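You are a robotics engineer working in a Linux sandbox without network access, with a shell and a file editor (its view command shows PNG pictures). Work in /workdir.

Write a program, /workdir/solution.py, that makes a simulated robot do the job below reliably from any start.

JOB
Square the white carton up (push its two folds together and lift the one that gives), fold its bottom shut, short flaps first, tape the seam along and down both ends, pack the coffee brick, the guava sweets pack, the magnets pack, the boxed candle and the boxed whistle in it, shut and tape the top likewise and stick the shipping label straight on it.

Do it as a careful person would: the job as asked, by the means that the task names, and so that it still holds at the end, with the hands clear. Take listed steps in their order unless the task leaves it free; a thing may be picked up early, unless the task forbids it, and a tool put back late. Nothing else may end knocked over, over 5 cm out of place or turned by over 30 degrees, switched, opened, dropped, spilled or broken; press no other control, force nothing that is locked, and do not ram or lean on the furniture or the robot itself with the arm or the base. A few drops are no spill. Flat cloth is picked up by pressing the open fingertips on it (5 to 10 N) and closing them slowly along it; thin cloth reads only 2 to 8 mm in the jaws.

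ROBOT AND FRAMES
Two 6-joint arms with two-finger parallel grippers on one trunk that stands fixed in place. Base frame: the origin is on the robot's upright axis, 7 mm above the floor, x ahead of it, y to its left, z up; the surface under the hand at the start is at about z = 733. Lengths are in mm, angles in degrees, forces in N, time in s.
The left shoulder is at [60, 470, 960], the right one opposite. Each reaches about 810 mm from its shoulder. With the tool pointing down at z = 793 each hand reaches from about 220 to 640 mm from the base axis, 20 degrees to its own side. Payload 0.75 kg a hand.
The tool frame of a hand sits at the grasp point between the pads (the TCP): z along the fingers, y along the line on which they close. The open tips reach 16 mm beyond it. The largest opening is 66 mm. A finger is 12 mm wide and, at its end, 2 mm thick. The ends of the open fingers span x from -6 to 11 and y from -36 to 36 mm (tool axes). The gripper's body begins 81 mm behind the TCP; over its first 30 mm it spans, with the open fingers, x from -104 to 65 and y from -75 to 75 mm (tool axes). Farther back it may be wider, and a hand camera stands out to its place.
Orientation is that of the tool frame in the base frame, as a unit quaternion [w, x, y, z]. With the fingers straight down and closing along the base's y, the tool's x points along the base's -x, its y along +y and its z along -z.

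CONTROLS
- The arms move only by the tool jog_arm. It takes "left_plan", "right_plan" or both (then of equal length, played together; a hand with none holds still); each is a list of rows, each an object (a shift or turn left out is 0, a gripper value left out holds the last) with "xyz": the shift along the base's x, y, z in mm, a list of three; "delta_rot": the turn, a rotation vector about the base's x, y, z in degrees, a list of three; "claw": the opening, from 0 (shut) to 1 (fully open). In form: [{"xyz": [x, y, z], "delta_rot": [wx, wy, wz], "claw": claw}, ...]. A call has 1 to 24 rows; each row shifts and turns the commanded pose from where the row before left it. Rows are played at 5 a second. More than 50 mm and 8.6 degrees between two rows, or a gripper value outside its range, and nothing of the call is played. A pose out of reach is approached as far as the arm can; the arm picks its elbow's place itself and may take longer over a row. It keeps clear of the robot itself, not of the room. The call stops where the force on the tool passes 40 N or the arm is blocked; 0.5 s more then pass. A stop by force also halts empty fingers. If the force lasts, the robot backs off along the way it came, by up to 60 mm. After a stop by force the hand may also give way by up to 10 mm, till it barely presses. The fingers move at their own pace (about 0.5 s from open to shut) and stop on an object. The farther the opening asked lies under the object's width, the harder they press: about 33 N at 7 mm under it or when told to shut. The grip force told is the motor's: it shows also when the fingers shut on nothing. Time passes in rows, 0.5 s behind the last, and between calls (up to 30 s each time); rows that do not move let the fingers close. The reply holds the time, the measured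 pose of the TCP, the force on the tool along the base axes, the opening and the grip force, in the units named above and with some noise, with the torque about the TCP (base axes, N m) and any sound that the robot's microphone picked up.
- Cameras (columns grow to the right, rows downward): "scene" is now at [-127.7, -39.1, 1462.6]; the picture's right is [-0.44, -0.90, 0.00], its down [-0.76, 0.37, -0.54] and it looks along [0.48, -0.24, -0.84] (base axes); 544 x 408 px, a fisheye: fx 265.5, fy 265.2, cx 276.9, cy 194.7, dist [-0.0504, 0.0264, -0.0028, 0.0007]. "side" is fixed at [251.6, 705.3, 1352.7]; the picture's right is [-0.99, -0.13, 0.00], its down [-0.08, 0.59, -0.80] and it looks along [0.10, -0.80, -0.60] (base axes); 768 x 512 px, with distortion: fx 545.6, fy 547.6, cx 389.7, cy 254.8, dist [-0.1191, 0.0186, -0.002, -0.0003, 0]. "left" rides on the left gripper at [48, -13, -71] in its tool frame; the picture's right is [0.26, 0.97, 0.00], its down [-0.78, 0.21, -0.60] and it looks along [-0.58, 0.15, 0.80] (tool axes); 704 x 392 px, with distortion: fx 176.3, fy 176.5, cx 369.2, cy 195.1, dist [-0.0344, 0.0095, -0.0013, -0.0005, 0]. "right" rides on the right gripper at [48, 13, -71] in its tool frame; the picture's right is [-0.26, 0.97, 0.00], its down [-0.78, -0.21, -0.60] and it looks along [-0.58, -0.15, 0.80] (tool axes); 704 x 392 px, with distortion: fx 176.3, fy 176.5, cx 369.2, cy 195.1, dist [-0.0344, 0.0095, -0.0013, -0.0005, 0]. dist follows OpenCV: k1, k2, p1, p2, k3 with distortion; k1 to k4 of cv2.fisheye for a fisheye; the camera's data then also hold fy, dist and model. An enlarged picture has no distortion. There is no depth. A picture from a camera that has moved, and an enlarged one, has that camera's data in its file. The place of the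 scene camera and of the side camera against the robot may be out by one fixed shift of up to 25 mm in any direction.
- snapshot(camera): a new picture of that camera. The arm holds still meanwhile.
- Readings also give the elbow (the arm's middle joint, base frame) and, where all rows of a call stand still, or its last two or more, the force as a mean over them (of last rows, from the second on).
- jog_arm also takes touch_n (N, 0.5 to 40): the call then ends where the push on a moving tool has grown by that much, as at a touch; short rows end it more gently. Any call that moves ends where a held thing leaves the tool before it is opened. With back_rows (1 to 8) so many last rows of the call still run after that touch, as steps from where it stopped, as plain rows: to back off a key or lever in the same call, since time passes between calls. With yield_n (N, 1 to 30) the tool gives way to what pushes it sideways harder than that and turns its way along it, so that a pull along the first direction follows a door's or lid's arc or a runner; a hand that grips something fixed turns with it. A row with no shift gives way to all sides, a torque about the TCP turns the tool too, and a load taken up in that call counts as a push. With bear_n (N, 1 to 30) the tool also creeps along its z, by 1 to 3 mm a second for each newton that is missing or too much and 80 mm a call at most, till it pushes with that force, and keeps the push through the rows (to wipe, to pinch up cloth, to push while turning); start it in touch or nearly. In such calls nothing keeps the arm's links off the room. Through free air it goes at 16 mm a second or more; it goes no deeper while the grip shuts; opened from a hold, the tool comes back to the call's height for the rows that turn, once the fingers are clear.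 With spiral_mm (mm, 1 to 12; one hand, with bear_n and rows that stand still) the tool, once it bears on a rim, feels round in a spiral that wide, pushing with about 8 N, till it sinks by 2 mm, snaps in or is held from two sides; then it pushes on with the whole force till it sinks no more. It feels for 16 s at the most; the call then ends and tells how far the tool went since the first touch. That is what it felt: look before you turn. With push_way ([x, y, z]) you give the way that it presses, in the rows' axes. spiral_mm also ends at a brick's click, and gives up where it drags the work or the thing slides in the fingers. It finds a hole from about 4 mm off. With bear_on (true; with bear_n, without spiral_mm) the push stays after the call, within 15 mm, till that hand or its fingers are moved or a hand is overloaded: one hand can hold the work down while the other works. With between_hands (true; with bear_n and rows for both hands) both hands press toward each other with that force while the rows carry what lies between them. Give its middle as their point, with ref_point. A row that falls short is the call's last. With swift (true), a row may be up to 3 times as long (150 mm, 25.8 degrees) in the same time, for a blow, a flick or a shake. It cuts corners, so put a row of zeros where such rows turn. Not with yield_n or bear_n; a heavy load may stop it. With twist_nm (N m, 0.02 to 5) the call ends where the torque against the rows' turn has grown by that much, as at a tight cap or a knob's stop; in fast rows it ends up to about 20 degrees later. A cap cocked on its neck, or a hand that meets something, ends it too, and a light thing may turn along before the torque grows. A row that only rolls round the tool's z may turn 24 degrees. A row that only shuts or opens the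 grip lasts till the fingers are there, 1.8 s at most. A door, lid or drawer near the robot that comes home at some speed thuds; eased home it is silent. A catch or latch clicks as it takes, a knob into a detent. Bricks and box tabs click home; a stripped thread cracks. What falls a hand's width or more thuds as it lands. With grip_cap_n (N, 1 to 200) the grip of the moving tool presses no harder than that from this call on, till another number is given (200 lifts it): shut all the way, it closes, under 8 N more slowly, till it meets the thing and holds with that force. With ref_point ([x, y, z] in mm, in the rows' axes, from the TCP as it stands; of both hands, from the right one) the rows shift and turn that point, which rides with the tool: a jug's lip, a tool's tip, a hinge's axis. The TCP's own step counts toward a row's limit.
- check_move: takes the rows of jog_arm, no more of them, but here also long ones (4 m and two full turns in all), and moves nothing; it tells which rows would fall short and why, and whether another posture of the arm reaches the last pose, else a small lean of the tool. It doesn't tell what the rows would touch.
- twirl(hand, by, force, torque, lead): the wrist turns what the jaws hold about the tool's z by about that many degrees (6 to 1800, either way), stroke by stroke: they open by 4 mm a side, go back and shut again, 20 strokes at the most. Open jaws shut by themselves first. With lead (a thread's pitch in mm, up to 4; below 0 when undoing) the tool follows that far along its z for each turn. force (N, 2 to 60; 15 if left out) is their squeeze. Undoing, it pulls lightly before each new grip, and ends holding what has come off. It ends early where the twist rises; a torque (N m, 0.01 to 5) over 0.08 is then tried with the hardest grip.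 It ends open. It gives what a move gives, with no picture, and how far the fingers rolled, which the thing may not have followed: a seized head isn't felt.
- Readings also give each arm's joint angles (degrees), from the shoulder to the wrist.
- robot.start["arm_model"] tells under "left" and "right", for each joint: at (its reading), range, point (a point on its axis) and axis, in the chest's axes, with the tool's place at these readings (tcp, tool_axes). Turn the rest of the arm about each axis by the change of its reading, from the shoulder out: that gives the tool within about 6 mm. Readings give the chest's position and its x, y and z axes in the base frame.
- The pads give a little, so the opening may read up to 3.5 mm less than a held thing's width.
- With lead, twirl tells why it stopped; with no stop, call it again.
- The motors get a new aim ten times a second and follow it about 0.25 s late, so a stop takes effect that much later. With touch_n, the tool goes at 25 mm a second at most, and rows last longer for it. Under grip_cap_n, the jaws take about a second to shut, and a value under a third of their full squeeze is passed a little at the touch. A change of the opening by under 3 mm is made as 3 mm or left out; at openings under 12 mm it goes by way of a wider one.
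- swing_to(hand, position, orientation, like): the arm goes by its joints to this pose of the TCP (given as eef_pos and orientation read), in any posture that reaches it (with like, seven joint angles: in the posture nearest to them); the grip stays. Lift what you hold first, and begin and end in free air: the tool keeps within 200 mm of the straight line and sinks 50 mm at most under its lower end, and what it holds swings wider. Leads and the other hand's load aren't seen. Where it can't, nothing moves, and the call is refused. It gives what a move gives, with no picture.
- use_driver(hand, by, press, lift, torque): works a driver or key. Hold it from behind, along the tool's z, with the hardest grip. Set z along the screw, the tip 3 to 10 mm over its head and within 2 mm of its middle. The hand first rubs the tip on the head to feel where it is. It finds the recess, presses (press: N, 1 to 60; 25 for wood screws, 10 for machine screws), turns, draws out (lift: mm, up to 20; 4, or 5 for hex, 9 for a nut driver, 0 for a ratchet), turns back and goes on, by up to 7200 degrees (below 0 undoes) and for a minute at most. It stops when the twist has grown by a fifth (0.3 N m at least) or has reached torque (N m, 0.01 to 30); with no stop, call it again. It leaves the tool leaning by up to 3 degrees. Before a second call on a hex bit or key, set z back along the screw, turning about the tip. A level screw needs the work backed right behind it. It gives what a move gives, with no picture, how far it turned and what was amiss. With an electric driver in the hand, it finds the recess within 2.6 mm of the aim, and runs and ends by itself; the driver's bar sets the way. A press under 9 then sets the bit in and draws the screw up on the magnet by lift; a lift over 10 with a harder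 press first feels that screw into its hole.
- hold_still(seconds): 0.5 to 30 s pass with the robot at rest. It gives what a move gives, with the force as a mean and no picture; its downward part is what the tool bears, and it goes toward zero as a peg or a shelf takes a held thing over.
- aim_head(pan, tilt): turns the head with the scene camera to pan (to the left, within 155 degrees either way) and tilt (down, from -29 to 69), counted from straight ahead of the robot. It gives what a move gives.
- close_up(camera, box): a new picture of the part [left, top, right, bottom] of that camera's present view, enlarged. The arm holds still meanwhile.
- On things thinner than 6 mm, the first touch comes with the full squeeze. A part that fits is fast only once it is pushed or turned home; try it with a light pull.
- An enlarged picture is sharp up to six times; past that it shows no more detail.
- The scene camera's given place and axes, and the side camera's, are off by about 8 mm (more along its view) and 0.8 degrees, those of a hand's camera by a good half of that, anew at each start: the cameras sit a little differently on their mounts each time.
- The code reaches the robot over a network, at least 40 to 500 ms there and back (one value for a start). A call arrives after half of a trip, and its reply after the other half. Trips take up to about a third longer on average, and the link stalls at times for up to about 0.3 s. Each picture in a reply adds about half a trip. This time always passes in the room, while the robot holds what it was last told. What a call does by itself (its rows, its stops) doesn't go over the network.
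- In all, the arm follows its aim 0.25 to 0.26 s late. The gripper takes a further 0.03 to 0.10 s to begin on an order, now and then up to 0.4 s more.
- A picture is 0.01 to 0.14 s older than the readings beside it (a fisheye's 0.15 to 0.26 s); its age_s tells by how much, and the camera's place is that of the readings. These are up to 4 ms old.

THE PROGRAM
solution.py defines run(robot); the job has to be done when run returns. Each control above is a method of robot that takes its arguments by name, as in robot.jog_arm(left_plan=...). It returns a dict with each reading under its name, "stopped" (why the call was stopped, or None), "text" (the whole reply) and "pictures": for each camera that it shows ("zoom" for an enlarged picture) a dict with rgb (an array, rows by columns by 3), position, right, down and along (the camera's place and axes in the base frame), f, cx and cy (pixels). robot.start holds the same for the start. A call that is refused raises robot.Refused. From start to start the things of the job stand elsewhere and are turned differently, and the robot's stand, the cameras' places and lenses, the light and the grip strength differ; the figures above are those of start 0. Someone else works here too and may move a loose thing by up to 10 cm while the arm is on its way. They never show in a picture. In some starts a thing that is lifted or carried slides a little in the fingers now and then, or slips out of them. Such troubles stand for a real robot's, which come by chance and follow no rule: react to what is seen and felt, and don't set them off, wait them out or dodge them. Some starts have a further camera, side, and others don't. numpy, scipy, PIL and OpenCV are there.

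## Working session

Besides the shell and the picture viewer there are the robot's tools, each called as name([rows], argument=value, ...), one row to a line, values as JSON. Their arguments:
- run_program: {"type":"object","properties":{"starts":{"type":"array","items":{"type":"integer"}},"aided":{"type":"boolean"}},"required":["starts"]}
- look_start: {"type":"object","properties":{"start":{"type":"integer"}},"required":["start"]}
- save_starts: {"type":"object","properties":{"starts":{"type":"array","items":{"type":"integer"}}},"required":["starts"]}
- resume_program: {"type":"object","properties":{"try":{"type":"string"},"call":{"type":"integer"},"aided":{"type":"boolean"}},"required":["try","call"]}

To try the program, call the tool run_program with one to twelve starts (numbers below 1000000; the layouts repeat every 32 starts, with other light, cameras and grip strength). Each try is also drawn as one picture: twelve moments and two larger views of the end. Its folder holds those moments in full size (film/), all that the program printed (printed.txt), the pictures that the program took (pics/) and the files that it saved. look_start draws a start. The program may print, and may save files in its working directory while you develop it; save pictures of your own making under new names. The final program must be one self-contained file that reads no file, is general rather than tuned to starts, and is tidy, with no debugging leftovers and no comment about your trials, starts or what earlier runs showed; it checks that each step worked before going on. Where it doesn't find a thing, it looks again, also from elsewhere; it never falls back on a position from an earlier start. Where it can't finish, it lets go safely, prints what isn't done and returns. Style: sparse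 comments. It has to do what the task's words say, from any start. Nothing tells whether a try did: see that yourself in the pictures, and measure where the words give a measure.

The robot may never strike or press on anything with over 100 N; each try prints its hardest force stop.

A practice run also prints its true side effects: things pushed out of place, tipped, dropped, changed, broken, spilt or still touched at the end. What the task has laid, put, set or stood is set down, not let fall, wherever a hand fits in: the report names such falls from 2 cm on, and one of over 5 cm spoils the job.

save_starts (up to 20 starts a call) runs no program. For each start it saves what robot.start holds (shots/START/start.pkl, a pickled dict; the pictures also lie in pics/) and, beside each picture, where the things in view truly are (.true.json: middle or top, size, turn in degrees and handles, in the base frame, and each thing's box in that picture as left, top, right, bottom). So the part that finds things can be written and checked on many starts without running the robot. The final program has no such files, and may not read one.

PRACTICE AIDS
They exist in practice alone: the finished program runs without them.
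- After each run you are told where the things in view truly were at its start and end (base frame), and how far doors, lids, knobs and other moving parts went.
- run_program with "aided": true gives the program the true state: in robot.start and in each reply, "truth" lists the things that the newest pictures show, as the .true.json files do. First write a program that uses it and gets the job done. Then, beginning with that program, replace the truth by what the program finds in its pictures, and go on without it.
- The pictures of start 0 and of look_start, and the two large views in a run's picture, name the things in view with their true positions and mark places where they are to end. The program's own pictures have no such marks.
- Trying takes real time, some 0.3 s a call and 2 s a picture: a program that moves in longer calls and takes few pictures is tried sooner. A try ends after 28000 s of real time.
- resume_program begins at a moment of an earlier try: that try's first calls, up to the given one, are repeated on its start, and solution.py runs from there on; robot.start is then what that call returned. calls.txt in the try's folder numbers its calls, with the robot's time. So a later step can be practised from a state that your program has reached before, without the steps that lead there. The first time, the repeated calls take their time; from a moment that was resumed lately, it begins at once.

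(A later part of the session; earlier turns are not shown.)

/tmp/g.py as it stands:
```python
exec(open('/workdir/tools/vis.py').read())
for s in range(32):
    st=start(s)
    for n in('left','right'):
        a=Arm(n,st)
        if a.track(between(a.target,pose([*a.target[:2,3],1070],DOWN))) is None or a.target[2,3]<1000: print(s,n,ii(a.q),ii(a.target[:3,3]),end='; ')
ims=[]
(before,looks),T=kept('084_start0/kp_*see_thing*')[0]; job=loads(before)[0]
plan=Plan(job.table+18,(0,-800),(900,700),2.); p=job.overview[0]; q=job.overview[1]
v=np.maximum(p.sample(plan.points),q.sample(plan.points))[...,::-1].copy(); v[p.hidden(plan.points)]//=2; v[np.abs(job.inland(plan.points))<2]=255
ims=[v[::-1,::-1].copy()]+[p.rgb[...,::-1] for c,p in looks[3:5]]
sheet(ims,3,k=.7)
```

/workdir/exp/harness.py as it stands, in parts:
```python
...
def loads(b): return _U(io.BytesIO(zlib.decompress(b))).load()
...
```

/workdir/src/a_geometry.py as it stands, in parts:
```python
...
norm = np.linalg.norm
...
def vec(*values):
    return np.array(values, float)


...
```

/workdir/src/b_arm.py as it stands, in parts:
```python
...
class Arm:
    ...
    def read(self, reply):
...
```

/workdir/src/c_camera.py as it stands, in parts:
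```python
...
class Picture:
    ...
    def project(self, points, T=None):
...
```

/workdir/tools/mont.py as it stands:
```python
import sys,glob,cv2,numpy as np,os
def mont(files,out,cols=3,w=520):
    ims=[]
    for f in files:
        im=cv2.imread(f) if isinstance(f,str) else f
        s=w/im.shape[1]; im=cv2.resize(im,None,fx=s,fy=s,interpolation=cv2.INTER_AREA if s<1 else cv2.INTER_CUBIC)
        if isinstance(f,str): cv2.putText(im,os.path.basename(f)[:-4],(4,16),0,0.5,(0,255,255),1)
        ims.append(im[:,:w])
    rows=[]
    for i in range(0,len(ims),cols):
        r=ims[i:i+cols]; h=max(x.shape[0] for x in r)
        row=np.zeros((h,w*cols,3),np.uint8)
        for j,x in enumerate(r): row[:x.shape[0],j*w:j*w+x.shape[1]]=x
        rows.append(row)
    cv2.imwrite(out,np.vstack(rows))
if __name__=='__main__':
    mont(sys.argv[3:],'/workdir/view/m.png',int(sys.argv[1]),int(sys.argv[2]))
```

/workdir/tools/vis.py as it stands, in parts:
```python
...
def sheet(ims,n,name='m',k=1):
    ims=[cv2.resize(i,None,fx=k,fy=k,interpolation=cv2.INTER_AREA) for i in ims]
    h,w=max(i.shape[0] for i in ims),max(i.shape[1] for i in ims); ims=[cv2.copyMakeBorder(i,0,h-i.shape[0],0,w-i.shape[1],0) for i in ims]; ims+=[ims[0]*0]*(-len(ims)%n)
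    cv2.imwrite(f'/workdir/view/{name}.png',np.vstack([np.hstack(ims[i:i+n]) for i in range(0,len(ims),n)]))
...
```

```bash
cd /workdir && cat src/s_pack.py src/t_label.py
```

```text
# ---------------------------------------------------------------- packing

SLOTS = {"coffee brick": (57, -37, 0), "guava sweets pack": (-55, -37, 0), "boxed candle": (55, 40, 0),
         "boxed whistle": (-40, 40, 0), "magnets pack": (55, -37, 36)}
GENTLE_GRIP = 12


def thing_grip(size, turn, pitch, along=0, askew=0, lean=0):
    """The tool in a thing's frame. Fingers that come askew or leaning turn the thing as they close."""
    height = TIP * cos(pitch) + 8 * abs(sin(pitch)) + max(size[2] - 20, 7, 33 * abs(sin(lean)) + 2)
    return pose([along * size[0], 0, height - size[2] / 2], rz(turn + askew) @ rx(lean) @ ry(pitch) @ DOWN)


def hold_thing(arm, grip, size):
    centres = [(x * (size[0] - size[1]) / 2, 0, 0) for x in (-1, 0, 1)]
    arm.held = np.c_[apply(inv(grip), centres), [norm(size[1:]) / 2] * 3]


def slot_pose(name, size, turn, lean):
    """A thing in the carton's frame, tipped toward the middle on its inner edge so that the hand fits in."""
    row = np.sign(SLOTS[name][1])
    edge = SLOTS[name] + vec(0, -row * size[1] / 2, 1.5 * BOARD - HALF_HEIGHT + 1)
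    return pose(edge, rx(row * lean)) @ pose(size * [0, row, 1] / 2, rz(turn))


def ways_to_grip(job, arm, place, size, boxes, *choices):
    return ranked(arm, lambda *c: from_above(place @ thing_grip(size, *c), 70), choices, boxes, OPENING, touching=job.furniture()[:1])


def ways_to_lift(job, thing, arms, boxes):
    """Lists of (arm, grip, joints over the thing), from plain grips to those for a thing at the end of the reach."""
    place, size = thing
    turns = range(0, 360, 90 if size[0] < OPENING - 5 else 180)

    def fits(arm, hold):
        q = arm.postures(place @ thing_grip(size, *hold))[0]
        return not any(hold[3:]) or gaps(*arm_spheres(arm, q, OPENING), [(place, size)]).min() > 0

    def cost(score, hold):
        return np.abs(hold[1:]) @ [1 / 15, 15, 1 / 6, 1 / 4] - min(score, 8)

    for choices in (((0, 180), range(-60, 61, 15), (0, -0.2, 0.2), [0], [0]),
                    (turns, range(-60, 61, 15), (0, -0.2, 0.2), (0, -12, 12, -24, 24), (0, -9, 9, -17, 17, -22, 22))):
        ways = []
        for arm in arms:
            found = ways_to_grip(job, arm, place, size, boxes, *choices)
            found = sorted((w for w in found if w[0] > -3 and fits(arm, w[1])), key=lambda w: cost(*w[:2]))
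            ways += [(arm, hold, q) for _, hold, q in found[:4]]
        yield ways


def ways_into_carton(job, name, C):
    """For each arm and pitch of the grip with which a thing goes into its slot: the score and how it lies there."""
    size, boxes = job.things[name][1], carton_boxes(C)
    walls = [job.platform] + boxes[::3] + boxes[1::3]
    ways = {}
    for arm, pitch in itertools.product(job.body.arms, range(-30, 31, 10)):
        def way(*lie):
            return from_above(C @ slot_pose(name, size, *lie) @ thing_grip(size, 0, pitch), 200 - SLOTS[name][2])
        found = ranked(arm, way, [(0, 180), (16, 19)], walls, size[1] + 8)
        if found and found[0][0] > -9:
            ways[arm, pitch] = found[0]
    return ways


def packing_plan(job, name, place, ways, boxes):
    """Score, arm, grip, joints over the thing and lie in the slot, for a thing that lies at this place."""
    plans = [(min(score - 6, fit) + 0.2 * fit, arm, grip, q, ((lie[0] + grip[0]) % 360, lie[1]))
             for (arm, pitch), (fit, lie, there) in ways.items()
             for score, grip, q in ways_to_grip(job, arm, place, job.things[name][1], boxes, (0, 180), [pitch])
             if score > 0 and q[4] * there[4] > 0]
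    return max(plans, key=lambda plan: plan[0], default=None)


def pick(job, name, arm, hold, q):
    body = job.body
    job.park(body.other(arm))
    job.fly((arm, q, OPENING))
    place, size = job.see_thing(name, arm)
    grip = thing_grip(size, *hold)
    body.line(arm, shifted(place @ grip, size[2] * Z), step=15)
    body.settle(arm)
    body.line(arm, place @ grip, step=8)
    body.settle(arm, within=6, tries=2)
    body.grip(arm, 0, grip_cap_n=GENTLE_GRIP)
    log("picked", name, arm.width, err(arm))
    if not -9 < arm.width - size[0 if hold[0] % 180 else 1] < 4 + 10 * any(hold[3:]):
        raise Failed(f"the {name} is not in the fingers")
    grip = thing_grip(size, *hold[:3])
    hold_thing(arm, grip, size)
    job.carried = name, arm, grip
    body.line(arm, shifted(arm.target, 70 * Z), step=15)
    return grip


def put(job, name, arm, grip, place, height):
    body, size = job.body, job.things[name][1]
    job.fly((arm, from_above(place @ grip, height), None), without=[name])
    body.settle(arm, within=2.5)
    grip = job.see_held(name, arm, grip)
    body.line(arm, *from_above(shifted(place @ grip, 25 * Z), height - 25), step=15)
    body.line(arm, place @ grip, step=5, learn=False)
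    body.grip(arm, arm.width + 9)
    arm.held, job.carried = Arm.held, None
    job.things[name] = place, size
    body.line(arm, shifted(place @ grip, height * Z), step=15)
    trace_thing(job, name, place, arm)


def free_spots(job, name, xs, ys, z, keep_free):
    """Poses for a thing outside these boxes, with room for fingers beside it and beside the others; the handiest first."""
    size = job.things[name][1]
    solid = job.room("carton", name)[2:]
    keep_free = keep_free + [(T, s + [0, 44, 0]) for other, (T, s) in job.things.items() if other != name]
    grid = list(itertools.product(np.linspace(-0.5, 0.5, 5), np.linspace(-0.5, 0.5, 5), [0]))
    poses = np.array([pose([x, y, z + size[2] / 2], rz(turn)) for x, y, turn in itertools.product(xs, ys, range(-90, 90, 15))])

    def spread(extent):
        return (extent * grid) @ poses[:, :3, :3].swapaxes(1, 2) + poses[:, None, :3, 3]

    foot, fingers = spread(size + 12), spread(vec(40, size[1] + 50, 0))
    room = np.min([gaps(foot, 0, solid + keep_free), gaps(fingers, 0, solid), job.inland(foot) - 6], (0, 2))
    outward = poses[:, :3, 3] - job.body.left.shoulder
    scores = np.minimum(room, 12) - np.abs(wrap(heading(poses[:, :3, 0].T) - heading(outward.T), 180)) / 30 - norm(outward[:, :2] - [270, -50], axis=1) / 25
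    return [poses[k] for k in np.argsort(-scores) if room[k] > 0]


def drag_thing(job, name):
    """Slides a thing that the fingers cannot get around to where they can."""
    place, size = job.things[name]
    boxes = job.room(name)[1:]

    def way(by, turn, pitch, lean):
        press = fingertip(apply(place, size * Z / 2), rz(heading(by) + turn) @ rx(lean) @ ry(pitch) @ DOWN)
        return from_above(press, 45) + from_above(shifted(press, by), 45)[::-1]

    shifts = [rz(head) @ X * length for length in (50, 80) for head in range(0, 360, 30)]
    for by in sorted(shifts, key=lambda by: norm(place[:2, 3] + by[:2] - [380, place[1, 3]])):
        if min(distance_between((shifted(place, by * k), size), boxes) for k in (0.5, 1)) > 5:
            for arm in job.body.arms:
                ways = ranked(arm, way, [[by], (0, 180), (0, -10, 10), (0, -5, 5)], boxes, 30)
                if ways and ways[0][0] > -3 and any(ways_to_lift(job, (shifted(place, by), size), [arm], boxes)):
                    log("plan drag", name[:9], arm.name, ways[0][:2])
                    job.park(job.body.other(arm))
                    job.fly((arm, ways[0][2], 30))
                    place, size = job.see_thing(name, arm)
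                    job.body.settle(arm)
                    press_and_slide(job.body, {arm: way(*ways[0][1])}, 6)
                    job.things[name] = shifted(place, by), size
                    job.see_thing(name, arm, anywhere=True)
                    return True
    return False


def move_aside(job, name, C, ways, keep_free):
    """Sets a thing down outside these boxes: where it can be packed from, or else where the left hand gets it."""
    place, size = job.things[name]
    boxes = job.room(name)[1:]
    if not any(ways_to_lift(job, (place, size), job.body.arms, boxes)):
        return drag_thing(job, name)

    def nearer(T):
        return np.diff(norm([T[:3, 3], place[:3, 3]] - job.body.left.shoulder, axis=1)) > 40

    later = job.room("carton", name)[1:] + carton_boxes(C)
    carton = [(T, s + 20) for T, s in carton_boxes(job.carton, job.upper, job.lower, job.skew)]
    on_table = free_spots(job, name, range(250, 620, 15), range(-200, 560, 15), job.table, keep_free + carton)
    ready = (T for T in on_table[::len(on_table) // 150 + 1] if packing_plan(job, name, T, ways, later))
    handy = [T for T in on_table[:60:5] if nearer(T) or distance_between((place, size), keep_free + carton) < 0]
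    between_hands = partial(free_spots, job, name, range(250, 400, 30), range(-75, 91, 30))
    relays = between_hands(job.table, carton)
    if job.skew > 75:
        relays += [T for T in between_hands(job.table + 12, []) if job.on_flat_carton(T, 45)]
    spots = [*itertools.islice(ready, 12), *handy, *filter(nearer, relays[::len(relays) // 25 + 1])]
    goals = [T @ pose(R=rz(turn)) for T in spots for turn in (0, 180)]
    for lifts in ways_to_lift(job, (place, size), job.body.arms, boxes):
        for T, (arm, hold, q) in itertools.product(goals, lifts):
            if any(score > 0 and q[4] * there[4] > 0 for score, _, there in ways_to_grip(job, arm, T, size, boxes, *[[c] for c in hold[:3]])):
                log("plan aside", name[:9], arm.name, hold, ii(place[:2, 3]), ii(T[:2, 3]))
                put(job, name, arm, pick(job, name, arm, hold, q), T, 70)
                job.see_thing(name, arm, anywhere=True)
                return True
    return False


def make_room(job):
    """Moves the things that lie in the way of the work, or that could not be got at later."""
    C, W = [carton_pose(x, y, job.table + UPRIGHT, head) for x, y, head in (job.places["packing"], job.places["work"])]
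    area = squaring_area(job, job.places["squaring"])
    area += [patch(job, job.places["work"], 300, 230), patch(job, job.places["packing"], 310, 290, (0, -10))]
    ways = {name: ways_into_carton(job, name, C) for name in SLOTS}

    def misplaced(name):
        thing, others = job.things[name], job.room("carton", name)[1:]
        return distance_between(thing, area) < 0 or not (
            any(ways_to_lift(job, thing, [job.body.left], others + carton_boxes(C)))
            or packing_plan(job, name, thing[0], ways_into_carton(job, name, W), others + carton_boxes(W)))

    for _ in range(12):
        names = sorted(SLOTS, key=lambda name: norm(job.things[name][0][:3, 3] - job.carton[:3, 3]))
        if not any(misplaced(name) and move_aside(job, name, C, ways[name], area) for name in names):
            break
    log("plan left", [n for n in SLOTS if misplaced(n)])


def pack_one(job):
    """Packs the next thing that a hand can take to its slot, or else moves one to where it can."""
    names = [name for name in SLOTS if name in job.things and (not SLOTS[name][2] or "coffee brick" in job.packed)]
    ways = {name: ways_into_carton(job, name, job.carton) for name in names}
    for name in names:
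        place, size = job.things[name]
        plan = packing_plan(job, name, place, ways[name], job.room(name)[1:])
        if plan:
            score, arm, hold, q, lie = plan
            log("plan", name[:9], arm.name[0], hold, round(score))
            grip = pick(job, name, arm, hold, q)
            put(job, name, arm, grip, job.see_carton() @ slot_pose(name, size, *lie), 200 - SLOTS[name][2])
            job.packed[name] = job.things.pop(name)
            return True
    return any(move_aside(job, name, job.carton, ways[name], []) for name in names)
# ---------------------------------------------------------------- the label

LABEL_SPOT = vec(0, 36, 0)
LABEL_PINCH = vec(-44, 0, 0)
LABEL_DROOP = 37
LABEL_CHOICES = (0, 10, -10), (22, 30), (90, -90)


def label_pinch(label, head, pitch, roll):
    """The way to the label's overhanging end, and the way on which it peels off."""
    grip = label @ fingertip(LABEL_PINCH, pointing(head, pitch, roll))
    return [backed(grip, 35), grip, shifted(backed(grip, 45), 75 * Z)]


def dab(lid, x, z, lean):
    return lid @ fingertip(LABEL_SPOT + [x, 0, z], pointing(180, lean))


def dabs(lid, lean):
    return [dab(lid, x, z, lean) for x, z in ((45, 40), (45, 0), (-48, 0), (-48, 30))]


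def way_to_label(job, place):
    """Score, choice and joints of the best pinch from which the label gets onto the carton at this place."""
    (left, right), lid = job.body.arms, moved_to(job.lid, place)
    boxes = job.room("carton", "label") + carton_boxes(moved_to(job.carton, place), job.upper, job.lower)
    ways = []
    for score, choice, q in ranked(right, partial(label_pinch, job.label), LABEL_CHOICES, boxes, 30):
        laid = [label_pinch(lid @ pose(LABEL_SPOT + by), *choice)[1] for by in ((16, 0, 110), (0, 0, 0), (-100, 0, 80))]
        if right.joints(laid, np.sign(q[4])) is not None and entry(left, dabs(shifted(lid, vec(12, -25, 0)), 45)) is not None:
            ways.append((min(score, 12) - abs(choice[0]) / 3 - distance_from(job.carton, place) / 100, choice, q))
    return max(ways, key=lambda way: way[0], default=(-99, None, None))


def take_label(job):
    body, (left, right) = job.body, job.body.arms
    x, y, head = place_of(job.carton)
    places = [(x, y, head)] + [(job.places["packing"][0] + 15, y, head) for y in range(-80, 131, 30)]
    bring(job, slide_carton, max(places, key=lambda place: way_to_label(job, place)[0]), 25)
    job.park(left)
    _, choice, q = way_to_label(job, place_of(job.carton))
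    log("plan label", ii(place_of(job.carton)), _, choice)
    job.fly((right, q, 30))
    before, grip, off = label_pinch(job.see_label(right), *choice)
    body.line(right, before)
    body.settle(right)
    body.line(right, grip, step=6)
    body.settle(right)
    body.grip(right, 0, grip_cap_n=200)
    job.label_grip = inv(job.label) @ grip
    right.held = np.c_[apply(inv(job.label_grip), [(-15, 0, -15), (15, 0, -35)]), (42, 42)]
    body.line(right, off, step=5, learn=False)


def over_spot(job, back, height):
    return job.lid @ pose(LABEL_SPOT + [back, 0, height]) @ job.label_grip


def lay_label(job):
    """The label's free end meets the lid first; the hand keeps hold of the other."""
    body, right, at = job.body, job.body.right, partial(over_spot, job)
    job.see_carton()
    job.fly((right, [at(16, 110), at(0, 5), at(-50, 10)], None))
    body.line(right, at(16, 85), step=10)
    body.settle(right)
    if not succeeds(job.see_held_label) and succeeds(job.see_label):
        job.label_grip = None
        raise Failed("the label stayed on its feeder")
    body.line(right, at(16, 80), step=6)
    body.settle(right)
    job.label_laid, right.held = True, Arm.held
    body.line(right, at(16, 55), at(9, 40), at(3, 20), at(0, 7), step=4, learn=False)
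    trace_label(job, "laid")


def press_label(job):
    """In dabs, since wiping would drag the carton along."""
    body, (left, right) = job.body, job.body.arms
    (lean,), q = easiest(left, partial(dabs, job.lid), [(45, 55, 65)], job.room("carton"), 44)
    at = partial(dab, job.lid, lean=lean)

    def press(x):
        body.line(left, shifted(left.target, 12 * Z), at(x, 12), at(x, 0), step=7, learn=False)
        body.play(stroke(left, [at(x, 0)] * 2, push=pushing(-8 * Z)))

    job.fly((left, q, 44))
    press(45)
    press(22)
    if not right.opening:
        body.line(right, over_spot(job, 0, 9), learn=False)
        body.grip(right, 8)
        body.line(right, over_spot(job, -32, 10), step=4, learn=False)
        body.line(right, over_spot(job, -100, 80))
    for x in (0, -24, -48):
        press(x)
    body.line(left, at(-48, 30))
    trace_label(job, "done")
```

```bash
cd /workdir && cat tools/s.sh tools/l.sh tools/g.py tools/tr.py tools/vis.py tools/fake.py tools/sub.py tools/d.sh; sed -n 1,51p tools/load.py | grep -n "^def \|^class "
```

```text
#!/bin/bash
# summary of runs: last checkpoint + troubles
for d in /workdir/runs/$1*; do echo "== $(basename $d) $(grep CHECKPOINT $d/log.txt | tail -${2:-2} | awk '{printf "%s:%s ",$4,$1}')"; grep -E "TROUBLE|GAVE UP [^F]|FAILED|thud" $d/log.txt | grep -vE "${X:-^$}" | sed -E 's/^([0-9]+) t[0-9]+/\1/; s/TROUBLE //; s/a move was stopped: //; s/; the commanded pose is now the measured one//; s/\(the readings are from after the stop\)//; s/([a-z_>]+):[0-9]+>/\1>/g' | cut -c1-${W:-190} | head -${N:-7}; done
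#!/bin/bash
# l.sh runglob [tail] [grep]
for d in /workdir/runs/$1*; do echo "== $(basename $d)"; grep -E "${3:-.}" $d/log.txt | grep -v "END real" | sed -E 's/^([0-9]+) t[0-9]+/\1/; s/np.float64//g; s/^ line ([0-9]+), in ([a-z_<>]+)\|[^|]*\|/ in \2 /; s/<run_path>.//; s/ +/ /g' | tail -${2:-12} | cut -c1-${W:-170}; done
# g.py run from to [name]: truth of a thing + hand per call
import pickle,sys
r,lo,hi=sys.argv[1],int(sys.argv[2]),int(sys.argv[3]); nm=(sys.argv+['gun'])[4]
for n,k,d,kw in pickle.load(open(f'/workdir/runs/{r}/trace.pkl','rb')):
    if lo<=n<=hi and 'left_eef_pos' in d:
        print(n,k[:4],'t%.0f'%d['time_s'],*['%s%d %s w%s F%s'%(a[0],len(kw[a+'_plan']),[round(x) for x in d[a+'_eef_pos']],d[a+'_gripper_width'],[round(x) for x in d[a+'_force']]) for a in('left','right') if a+'_plan' in kw],*[([round(x) for x in t['centre']],t['yaw'],t['tilt']) for t in d.get('truth') or [] if nm in t['name']][:1],(d.get('stopped') or '')[8:18])
# tr.py run from to : readings per call
exec(open('/workdir/tools/load.py').read())
r,a,z=sys.argv[1],int(sys.argv[2]),int(sys.argv[3]); ck=sys.argv[4] if len(sys.argv)>4 else r
for n,k,b,kw in replay(r,ck+'*/ck_*'):
    if a<=n<=z: print(n,k[:4],*['%s %d tip%s F%s w%.0f'%(x.name[0],len(kw.get(x.name+'_plan',[])),apply(x.pose,[3,0,16]).round(1),ii(x.force),x.width) for x in b.arms if x.name+'_plan' in kw or k!='jog_arm'])
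exec(open('/workdir/tools/load.py').read())
def woodof(ps):
    v=np.concatenate([p.rgb.reshape(-1,1,3) for p in ps]); h,s,l=hsv(v); return np.median(v[(h>=10)&(h<=20)&(s>70)&(s<170)&(l>60)],0)
AL,AR=arms()
def prep(p,wood,ql=PARKED,qr=PARKED,wl=66,wr=66,boxes=()):
    p.balanced=np.float32(p.rgb*WOOD/wood); a,b=arm_spheres(AL,ql,wl),arm_spheres(AR,qr,wr); p.spheres=(np.r_[a[0][0],b[0][0]],np.r_[a[1],b[1]]); p.boxes=[PLATFORM,*boxes]; return p
def sheet(ims,n,name='m',k=1):
    ims=[cv2.resize(i,None,fx=k,fy=k,interpolation=cv2.INTER_AREA) for i in ims]
    h,w=max(i.shape[0] for i in ims),max(i.shape[1] for i in ims); ims=[cv2.copyMakeBorder(i,0,h-i.shape[0],0,w-i.shape[1],0) for i in ims]; ims+=[ims[0]*0]*(-len(ims)%n)
    cv2.imwrite(f'/workdir/view/{name}.png',np.vstack([np.hstack(ims[i:i+n]) for i in range(0,len(ims),n)]))
def again(pat,ims=None):
    """repeats the kept see_* calls with the present code"""
    global SPY
    class S: n=t=0
    for f in sorted(glob.glob('/workdir/runs/'+pat)):
        SPY=S(); (before,looks),SPY.T=loads(open(f,'rb').read()); SPY.fresh=set(SPY.T); SPY.T.setdefault('right wall',{'now':90}); job,m,a,k=loads(before); _RATIO.clear(); _OV.clear()
        def look(c,*_,**__):
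            if not looks: raise Failed('no more pictures')
            c,p=looks.pop(0); p.balanced=np.float32(p.rgb*job.body.balance[c]); return p
        job.look=look; job.park=lambda *a:None
        try: v=versus(job,m,a,getattr(Job,m)(job,*a,**k))
        except Failed as e: v=(e,)
        print(f[14:-4].replace('/kp_',' ').replace('start',''),*_RATIO,*v)
        if ims is not None: ims+=_OV
class Fake:
    last={"text":""};n=0;t=0;fresh=set();Refused=KeyError
    def __getattr__(s,k): return lambda **kw:{'stopped':None}
class Any(np.float64):
    def __lt__(s,o): return o>3
    def __gt__(s,o): return True
    __mul__=__rmul__=lambda s,o:3.
    def __sub__(s,o): return s
def _call(self,control,**kw):
    SPY.n+=1
    for a in self.arms:
        a.read_q=a.aim-a.error; a.read_pose=a.forward(a.read_q); a.width=a.opening or Any(10)
    return {'stopped':None,'text':'heard rip snap'}
Body.call=_call
_swing=Body.swing
def _sw(s,a,q):
    if len(a.held): raise Failed('swing while holding')
    _swing(s,a,q)
Body.swing=_sw
def _seek(s,name,span,refine,expected,*a,**k): SPY.n+=1; return [expected,s.skew,s.upper] if name=='carton' else [s.things[name][1],expected] if a and name in s.things else [expected]
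Job.seek=_seek
for _m in list(vars(TJob)):
    if _m.startswith('see_'): delattr(TJob,_m)
for _m in list(globals()):
    if _m.startswith('trace_') or _m in('shot','keep','checkpoint'): globals()[_m]=lambda *a,**k:None
seam_is_taped=lambda job:job.park() or True
def sub(f,a,b,n=1):
    f='/workdir/'+f; s=open(f).read(); assert a in s,(f,a); open(f,'w').write(s.replace(a,b) if n==0 else s.replace(a,b,n))
def cut(f,a,b,new):
    f='/workdir/'+f; s=open(f).read(); i=s.index(a); j=s.index(b,i) if b else len(s); open(f,'w').write(s[:i]+new+s[j:])
#!/bin/bash
cd /workdir; python3 tools/build.py "$@" && python3 tools/dry.py $V | awk '{$1=$1};1' | tr '\n' ';' | sed 's/min|q4|/m/g; s/\. / /g; s/[0-9]* t0 //g; s/np.float64//g; s/\(\.[0-9]\)[0-9]*/\1/g'
9:def kept(pat): return [loads(open(f,'rb').read()) for f in sorted(glob.glob('/workdir/runs/'+pat))]
10:def ortho(p,F,xr,yr,z,res=4,grid=10):
23:def arms():
27:def draw(sph,boxes,at=(380,0,900),k=.75,size=(520,440),views=((0,90),(0,0),(90,0)),text=''):
43:def replay(run,ck):
```

```bash
cd /workdir && cat > /tmp/a.py <<'E'
exec(open('/workdir/tools/vis.py').read())
ims=[]
for f in ['091_start33/kp_0247_see_gun.pkl','090_start40/kp_0400_see_gun.pkl']:
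    class S: n=t=0
    SPY=S(); (before,looks),T=loads(open('/workdir/runs/'+f,'rb').read()); job,m,a,k=loads(before)
    g=T.get('red tape gun'); print(g,job.table,[c for c,p in looks])
    c=np.array(g['centre'])
    best=sorted([(p.focal[0]/norm(p.eye-c),i) for i,(cam,p) in enumerate(looks) if np.all((p.project(c)>40)&(p.project(c)<vec(*p.rgb.shape[1::-1])-40))])[::-1]
    print(best)
    for _,i in best[:2]:
        p=looks[i][1]; uv=np.int32(p.project(c)); r=int(190*_); im=cv2.copyMakeBorder(p.rgb[...,::-1],r,r,r,r,0)[uv[1]:uv[1]+2*r,uv[0]:uv[0]+2*r]; ims.append(cv2.resize(im,(330,330),interpolation=cv2.INTER_AREA))
sheet(ims,4)
E
python3 /tmp/a.py; python3 tools/g.py 091_start33 208 216; python3 tools/g.py 090_start40 368 375;  python3 tools/g.py 090_start47 328 335
```

```text
{'name': 'red tape gun', 'centre': [416.9, -628.2, 782.1], 'size': [307.0, 125.0, 58.0], 'yaw': 85.1, 'tilt': 90, 'foot_top_z': [646.0, 922.0], 'handles': [[409.0, -715.2, 744.1]]} 741.2139104733178 ['scene', 'scene', 'scene', 'scene', 'scene', 'scene', 'scene', 'scene', 'left', 'right', 'scene', 'left', 'right', 'scene', 'left', 'right', 'scene', 'left', 'right', 'scene', 'left', 'right']
[(np.float64(1.4995366397529664), 15), (np.float64(0.8930512796071239), 5), (np.float64(0.8845183452891643), 13), (np.float64(0.8458813121576333), 21), (np.float64(0.7563367935017915), 3), (np.float64(0.383364718080696), 9)]
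{'name': 'red tape gun', 'centre': [560.8, -512.1, 789.4], 'size': [307.0, 125.0, 58.0], 'yaw': 108.1, 'tilt': 44, 'foot_top_z': [689.0, 893.0], 'handles': [[601.9, -596.0, 775.4]]} 740.3175552980865 ['scene', 'scene', 'scene', 'scene', 'scene', 'scene', 'left', 'right', 'scene', 'left', 'right', 'scene', 'left', 'right', 'scene', 'left', 'right']
[(np.float64(1.4549739329154343), 10), (np.float64(1.0065440357251076), 3), (np.float64(1.0014656097123675), 8), (np.float64(1.000542259528233), 14), (np.float64(1.000542259528233), 5), (np.float64(0.7925114630427116), 2), (np.float64(0.36550570586063136), 7)]
208 jog_ t472 l2 [320, -104, 1028] w65.5 F[5, -9, 2] ([399, -430, 1146], 100.0, 90) 
209 jog_ t474 l2 [320, -104, 1029] w65.5 F[3, -4, -1] ([399, -430, 1146], 100.0, 90) 
210 jog_ t476 l8 [320, -104, 978] w65.5 F[3, -5, 6] ([399, -430, 1146], 100.0, 90) 
211 jog_ t478 l6 [320, -101, 952] w64.7 F[3, -8, 18] ([399, -430, 1146], 100.0, 90) 
213 jog_ t484 r12 [447, -417, 1067] w0.0 F[1, -1, 0] in row 12 
214 hold t485 
215 jog_ t487 l3 [320, -101, 954] w65.1 F[-2, 3, 4] 
216 jog_ t489 l7 [316, -79, 1039] w65.5 F[4, -8, 0] 
368 jog_ t692 r3 [292, 127, 1134] w15.4 F[1, 0, 4] ([299, 109, 1058], 86.0, 95) 
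369 jog_ t694 l4 [293, 104, 1183] w65.8 F[-2, 0, 2] r4 [290, 128, 1133] w15.4 F[0, -1, -6] ([297, 110, 1058], 85.0, 95) 
370 jog_ t695 l5 [278, 181, 1203] w65.8 F[4, -4, 2] ([297, 110, 1058], 85.0, 95) 
371 jog_ t701 r24 [437, -437, 1504] w15.4 F[7, 0, 1] ([436, -375, 1445], 77.0, 137) 
372 jog_ t706 r22 [481, -397, 1211] w0.0 F[0, 0, 0] ([558, -512, 791], 108.0, 44) in row 22 
373 hold t708 ([558, -512, 791], 108.0, 44) 
374 jog_ t709 l3 [278, 181, 1203] w65.8 F[-1, 1, -2] ([558, -512, 791], 108.0, 44) 
375 jog_ t711 l7 [271, 235, 1211] w65.8 F[5, -2, 2] ([558, -512, 791], 108.0, 44) 
328 jog_ t632 r17 [346, 37, 1211] w15.5 F[0, 0, -7] ([323, -6, 1147], -76.0, 89) 
329 jog_ t634 l4 [403, -14, 980] w0.0 F[1, 0, -4] ([323, -6, 1147], -76.0, 89) 
330 jog_ t640 r24 [383, -361, 1075] w15.0 F[-6, -3, -3] ([360, -302, 1045], 71.0, 55) 
331 jog_ t644 r16 [481, -487, 964] w15.0 F[-7, 0, -5] ([529, -451, 963], 8.0, 33) 
332 jog_ t648 r22 [479, -490, 821] w0.0 F[-1, -1, 0] ([518, -497, 770], 5.0, 0) in row 17 
333 hold t650 ([518, -497, 770], 5.0, 0) 
334 jog_ t651 l3 [403, -14, 980] w12.1 F[-4, 3, -2] ([518, -497, 770], 5.0, 0) 
335 jog_ t653 l7 [426, 26, 996] w12.1 F[0, 0, -4] ([518, -497, 770], 5.0, 0) 
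```

View /workdir/view/m.png

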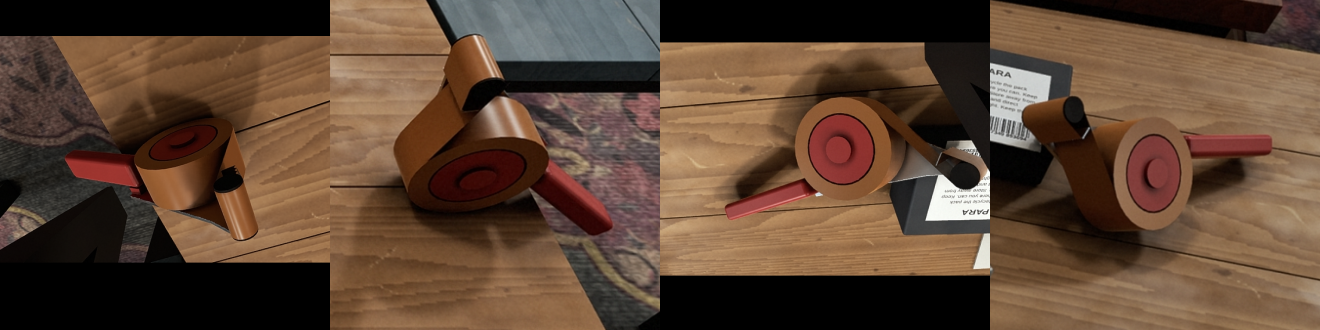

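```bash
cd /workdir; f(){ echo "== $1"; awk -v a=$2 -v b=$3 '$1>=a && $1<=b' runs/091_start$1/log.txt | sed -E 's/^([0-9]+) t[0-9]+/\1/; s/np.float64//g; s/ +/ /g' | cut -c1-175; }; f 44 755 790 | grep -E "see_carton|TROU"; f 53 120 136;  f 53 436 445; f 37 418 431; f 52 552 563; f 44 378 384; f 44 566 577
```

```text
763 see_carton 97/121 at (317 -111 113) err (0 0 0 0) skew 0 (89 43 89 47) W88 B[90 90? 90? 90?] T[89 89 46 46]
771 see_carton 78/97 at (317 -110 113) err (1 1 0 0) skew -0 (90 32 90 91) W88 B[90 90? 90 90?] T[90 89? 90 90]
771 TROUBLE a flap stands open beside the hand tape_seam:2372>lay_tape:1945>press_seam:1921
775 see_carton 100/122 at (317 -111 113) err (0 0 0 0) skew 0 (90 49 90 53) W88 B[90 90? 90? 90?] T[89 89 52 52]
777 see_carton 117/138 at (317 -110 113) err (0 0 0 0) skew 1 (90 49 90 52) W88 B[90? 90 90? 90?] T[89? 89 52 52]
781 see_carton 101/125 at (316 -111 113) err (0 0 0 0) skew 0 (90 48 90 52) W88 B[90 90? 90? 90?] T[89 89 52 52]
789 see_carton 76/95 at (317 -110 112) err (0 1 0 0) skew 0 (90 32 90 90) W88 B[90 90? 90 90?] T[90 89? 90 90]
789 TROUBLE a flap stands open beside the hand tape_seam:2372>lay_tape:1945>press_seam:1921
== 53
127 see_carton 92/115 at (313 -105 113) err (0 2 0 1) skew 4 (89 38 89 68) W88 B[88 89 39 68] T[0 0? 2? 2]
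132 shut W89 B[89 88 73 40] T[0 0? -2 6?] (22 6 0 -6) e (-5 1 9) (-2 1 -3) F (-4 3 28) (-5 0 0) 66.00 13.80
134 see_carton 129/158 at (341 -100 106) err (0 1 0 1) skew 3 (89 41 89 42) W89 B[88 88 40 40] T[0? 0? -2? 1?]
134 TROUBLE the long flaps spring open too far shut_flaps:2359>fold_flaps:1797
== 53
440 see_carton 83/113 at (323 -107 109) err (1 2 0 1) skew 4 (89 55 89 91) W88 B[90 90 90 90] T[0? 0? 4? 0?]
444 see_carton 94/117 at (329 -109 108) err (1 2 0 0) skew 4 (90 53 90 90) W88 B[90 90 90 90] T[0 0? 4? 0?]
444 TROUBLE a flap stands open beside the hand tape_seam:2372>lay_tape:1945>press_seam:1921
== 37
420 see_carton 107/131 at (396 -128 129) err (0 1 0 0) skew 5 (90 89 90 91) W88 B[90 90 90 90] T[0? 0? 0? 1?]
429 see_carton 52/102! FAILED
429 TROUBLE the carton is not to be seen tape_seam:2372>lay_tape:1945>press_seam:1919>see_carton:1315
== 52
552 see_carton 102/128 at (350 -115 118) err (1 -1 1 1) skew 3 (90 89 90 90) W88 B[90 90 90? 90] T[0 0? 0? 0?]
558 see_carton 85/116 at (332 16 97) err (0 0 1 0) skew 2 (90 89 90 90) W88 B[90 90 90? 90] T[0 0 0? 0?]
558 easiest left (150,) 13.97 (16 34 133 -72 -84 72) 
558 easiest right (195,) 14.49 (20 40 117 104 84 -53) 
561 see_carton 68/115! FAILED
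561 TROUBLE the carton is not to be seen turn_over:1603>carry:1580>see_carton:1315
== 44
382 see_thing 10/13! 9/10! 0/35! 0/14! 9/11! 12/37! 0/0! 0/26! 19/24! FAILED
383 see_thing 39/39 magnets p (-1 -1 0; 0.6) (50 24)
384 see_gun 125/132 (0 2 -1; 0.3)
384 easiest right (12,) 5.72 (-42 2 103 -168 -92 -55) 
== 44
567 boxed candle in K (55 36 -26) want (55 33 -19) yaw -0.90 tilt 0 e (-2 -1 -4 0 0 0) 48.60 carton (-2 -1 0)
567 plan boxed whi r (180, -10) -2
571 see_thing 62/64 boxed whi (1 -0 -0; -0.1) (45 34)
575 picked boxed whistle 0.30 [-2.8 -1.8 -3.1 -0. 0.4 -0.3]
575 TROUBLE the boxed whistle is not in the fingers fill:2387>pack_one:2234>pick:2106
```

```bash
cd /workdir && python3 tools/g.py 091_start49 161 167; python3 tools/g.py 091_start49 300 304; awk '$1>=158 && $1<=167' runs/091_start49/log.txt | cut -c1-170; grep -E "force|TROUBLE" runs/091_start52/log.txt | cut -c1-200 | head -5
```

```text
162 jog_ t331 r24 [433, -626, 1137] w50.5 F[7, 2, 0] 
163 jog_ t336 r21 [334, -485, 824] w50.5 F[1, 1, 3] ([374, -465, 771], 6.0, 0) 
164 jog_ t338 r6 [334, -487, 767] w50.2 F[-3, 2, 19] ([374, -465, 771], 6.0, 0) 
165 jog_ t339 r2 [334, -487, 767] w50.2 F[-5, 1, 24] ([374, -465, 771], 6.0, 0) 
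166 jog_ t340 r2 [335, -488, 767] w50.2 F[-3, 0, 11] ([375, -465, 771], 6.0, 0) in row 2 (
167 hold t342 ([375, -465, 771], 6.0, 0) 
300 jog_ t618 r23 [327, -489, 825] w50.2 F[0, 0, 2] ([369, -467, 771], 6.0, 0) 
301 jog_ t620 r6 [328, -489, 767] w49.5 F[-6, 3, 26] ([369, -467, 771], 6.0, 0) 
302 jog_ t621 r2 [329, -489, 767] w49.2 F[-9, 4, 36] ([369, -467, 771], 6.0, 0) 
303 jog_ t622 r2 [328, -489, 767] w49.5 F[-4, 0, 11] ([369, -467, 771], 6.0, 0) in row 2 (
304 hold t624 ([369, -467, 771], 6.0, 0) 
159 t322 see_carton 128/150 at (336 -136 111) err (0 -1 0 0) skew 4 (90 46 89 47) W88 B[89 89 46 47] T[0? 0? -2? 2]
160 t325 CHECKPOINT fold1 real 402
161 t325 see_gun 136/154 (1 -1 -0; 1.0)
161 t325 easiest right (-12,) 12.77 (11 -15 121 159 -76 9) 
166 t340 TEXT ['stopped in row 2 (right hand): the force on the tool passed its limit at 44 N (the readings are from after the stop); the commanded pose is now the measur
166 t340 TROUBLE a move was stopped: stopped in row 2 (right hand): the force on the tool passed its limit at 44 N (the readings are from after the stop); the commanded p
232 t482 TROUBLE the tape does not cover the seam and both ends tape_seam:2377
340 t705 TROUBLE the tape does not cover the seam and both ends tape_seam:2377
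361 t738 TEXT ['stopped in row 1 (right hand): the force on the tool passed its limit at 40 N (the readings are from after the stop); the commanded pose is now the measured one']
438 t913 TROUBLE the tape does not cover the seam and both ends tape_seam:2377
561 t1174 TROUBLE the carton is not to be seen turn_over:1603>carry:1580>see_carton:1315
```

```bash
cd /workdir && python3 tools/mont.py 3 440 runs/091_start44/o_0771_0.jpg runs/091_start53/o_0444_0.jpg runs/091_start37/o_0429_0.jpg runs/091_start52/o_0561_0.jpg runs/091_start49/o_0161_0.jpg runs/091_start44/o_0571_0.jpg; python3 tools/g.py 091_start44 570 579 whistle; python3 tools/g.py 091_start52 357 362 xx; awk '$1>=352 && $1<=364' runs/091_start52/log.txt | cut -c1-150; python3 tools/tr.py 091_start49 163 166
```

```text
572 jog_ t1228 r4 [536, -272, 806] w66.0 F[1, 0, 2] ([514, -341, 755], -7.0, 0) 
573 jog_ t1230 r2 [536, -273, 804] w66.0 F[2, 1, 2] ([514, -341, 755], -7.0, 0) 
574 jog_ t1232 r6 [536, -275, 772] w66.0 F[2, 1, 2] ([514, -341, 755], -7.0, 0) 
575 jog_ t1237 r3 [534, -276, 768] w0.3 F[-1, 0, 2] ([514, -341, 755], -7.0, 0) 
576 hold t1239 ([514, -341, 755], -7.0, 0) 
577 jog_ t1240 r3 [534, -276, 768] w12.2 F[-2, 0, 2] ([514, -341, 755], -7.0, 0) 
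578 jog_ t1242 r7 [525, -272, 828] w12.2 F[8, 3, -3] ([514, -341, 755], -7.0, 0) 
357 jog_ t732 r21 [444, -366, 829] w49.9 F[-1, 0, 2] 
358 jog_ t734 r6 [442, -364, 768] w49.9 F[1, 2, 6] 
359 jog_ t736 r2 [442, -364, 768] w49.9 F[-3, 0, 7] 
360 jog_ t736 r2 [443, -364, 768] w49.7 F[-5, 2, 10] 
361 jog_ t738 r3 [444, -363, 768] w24.5 F[1, 1, -1] in row 1 (
362 jog_ t743 r23 [450, -363, 1004] w21.8 F[0, 0, -7] 
352 t717 see_thing 36/36 boxed whi (-0 -0 -0; -0.1) (45 34)
353 t717 see_thing 35/39 magnets p (-0 -0 -0; 0.4) (50 24)
354 t717 see_gun 120/131 (1 -0 -1; 1.0)
354 t717 easiest right (-12,) 7.57 (24 13 87 163 -90 31) 
361 t738 TEXT ['stopped in row 1 (right hand): the force on the tool passed its limit at 40 N (the readings are from after the stop); the commanded po
163 jog_ r 21 tip[ 333.4 -490.8  808.4] F(1 1 3) w50
164 jog_ r 6 tip[ 334.3 -492.7  751.8] F(-3 2 19) w50
165 jog_ r 2 tip[ 334.4 -492.7  751.7] F(-5 1 24) w50
166 jog_ r 2 tip[ 334.8 -492.9  751.8] F(-3 0 11) w50
```

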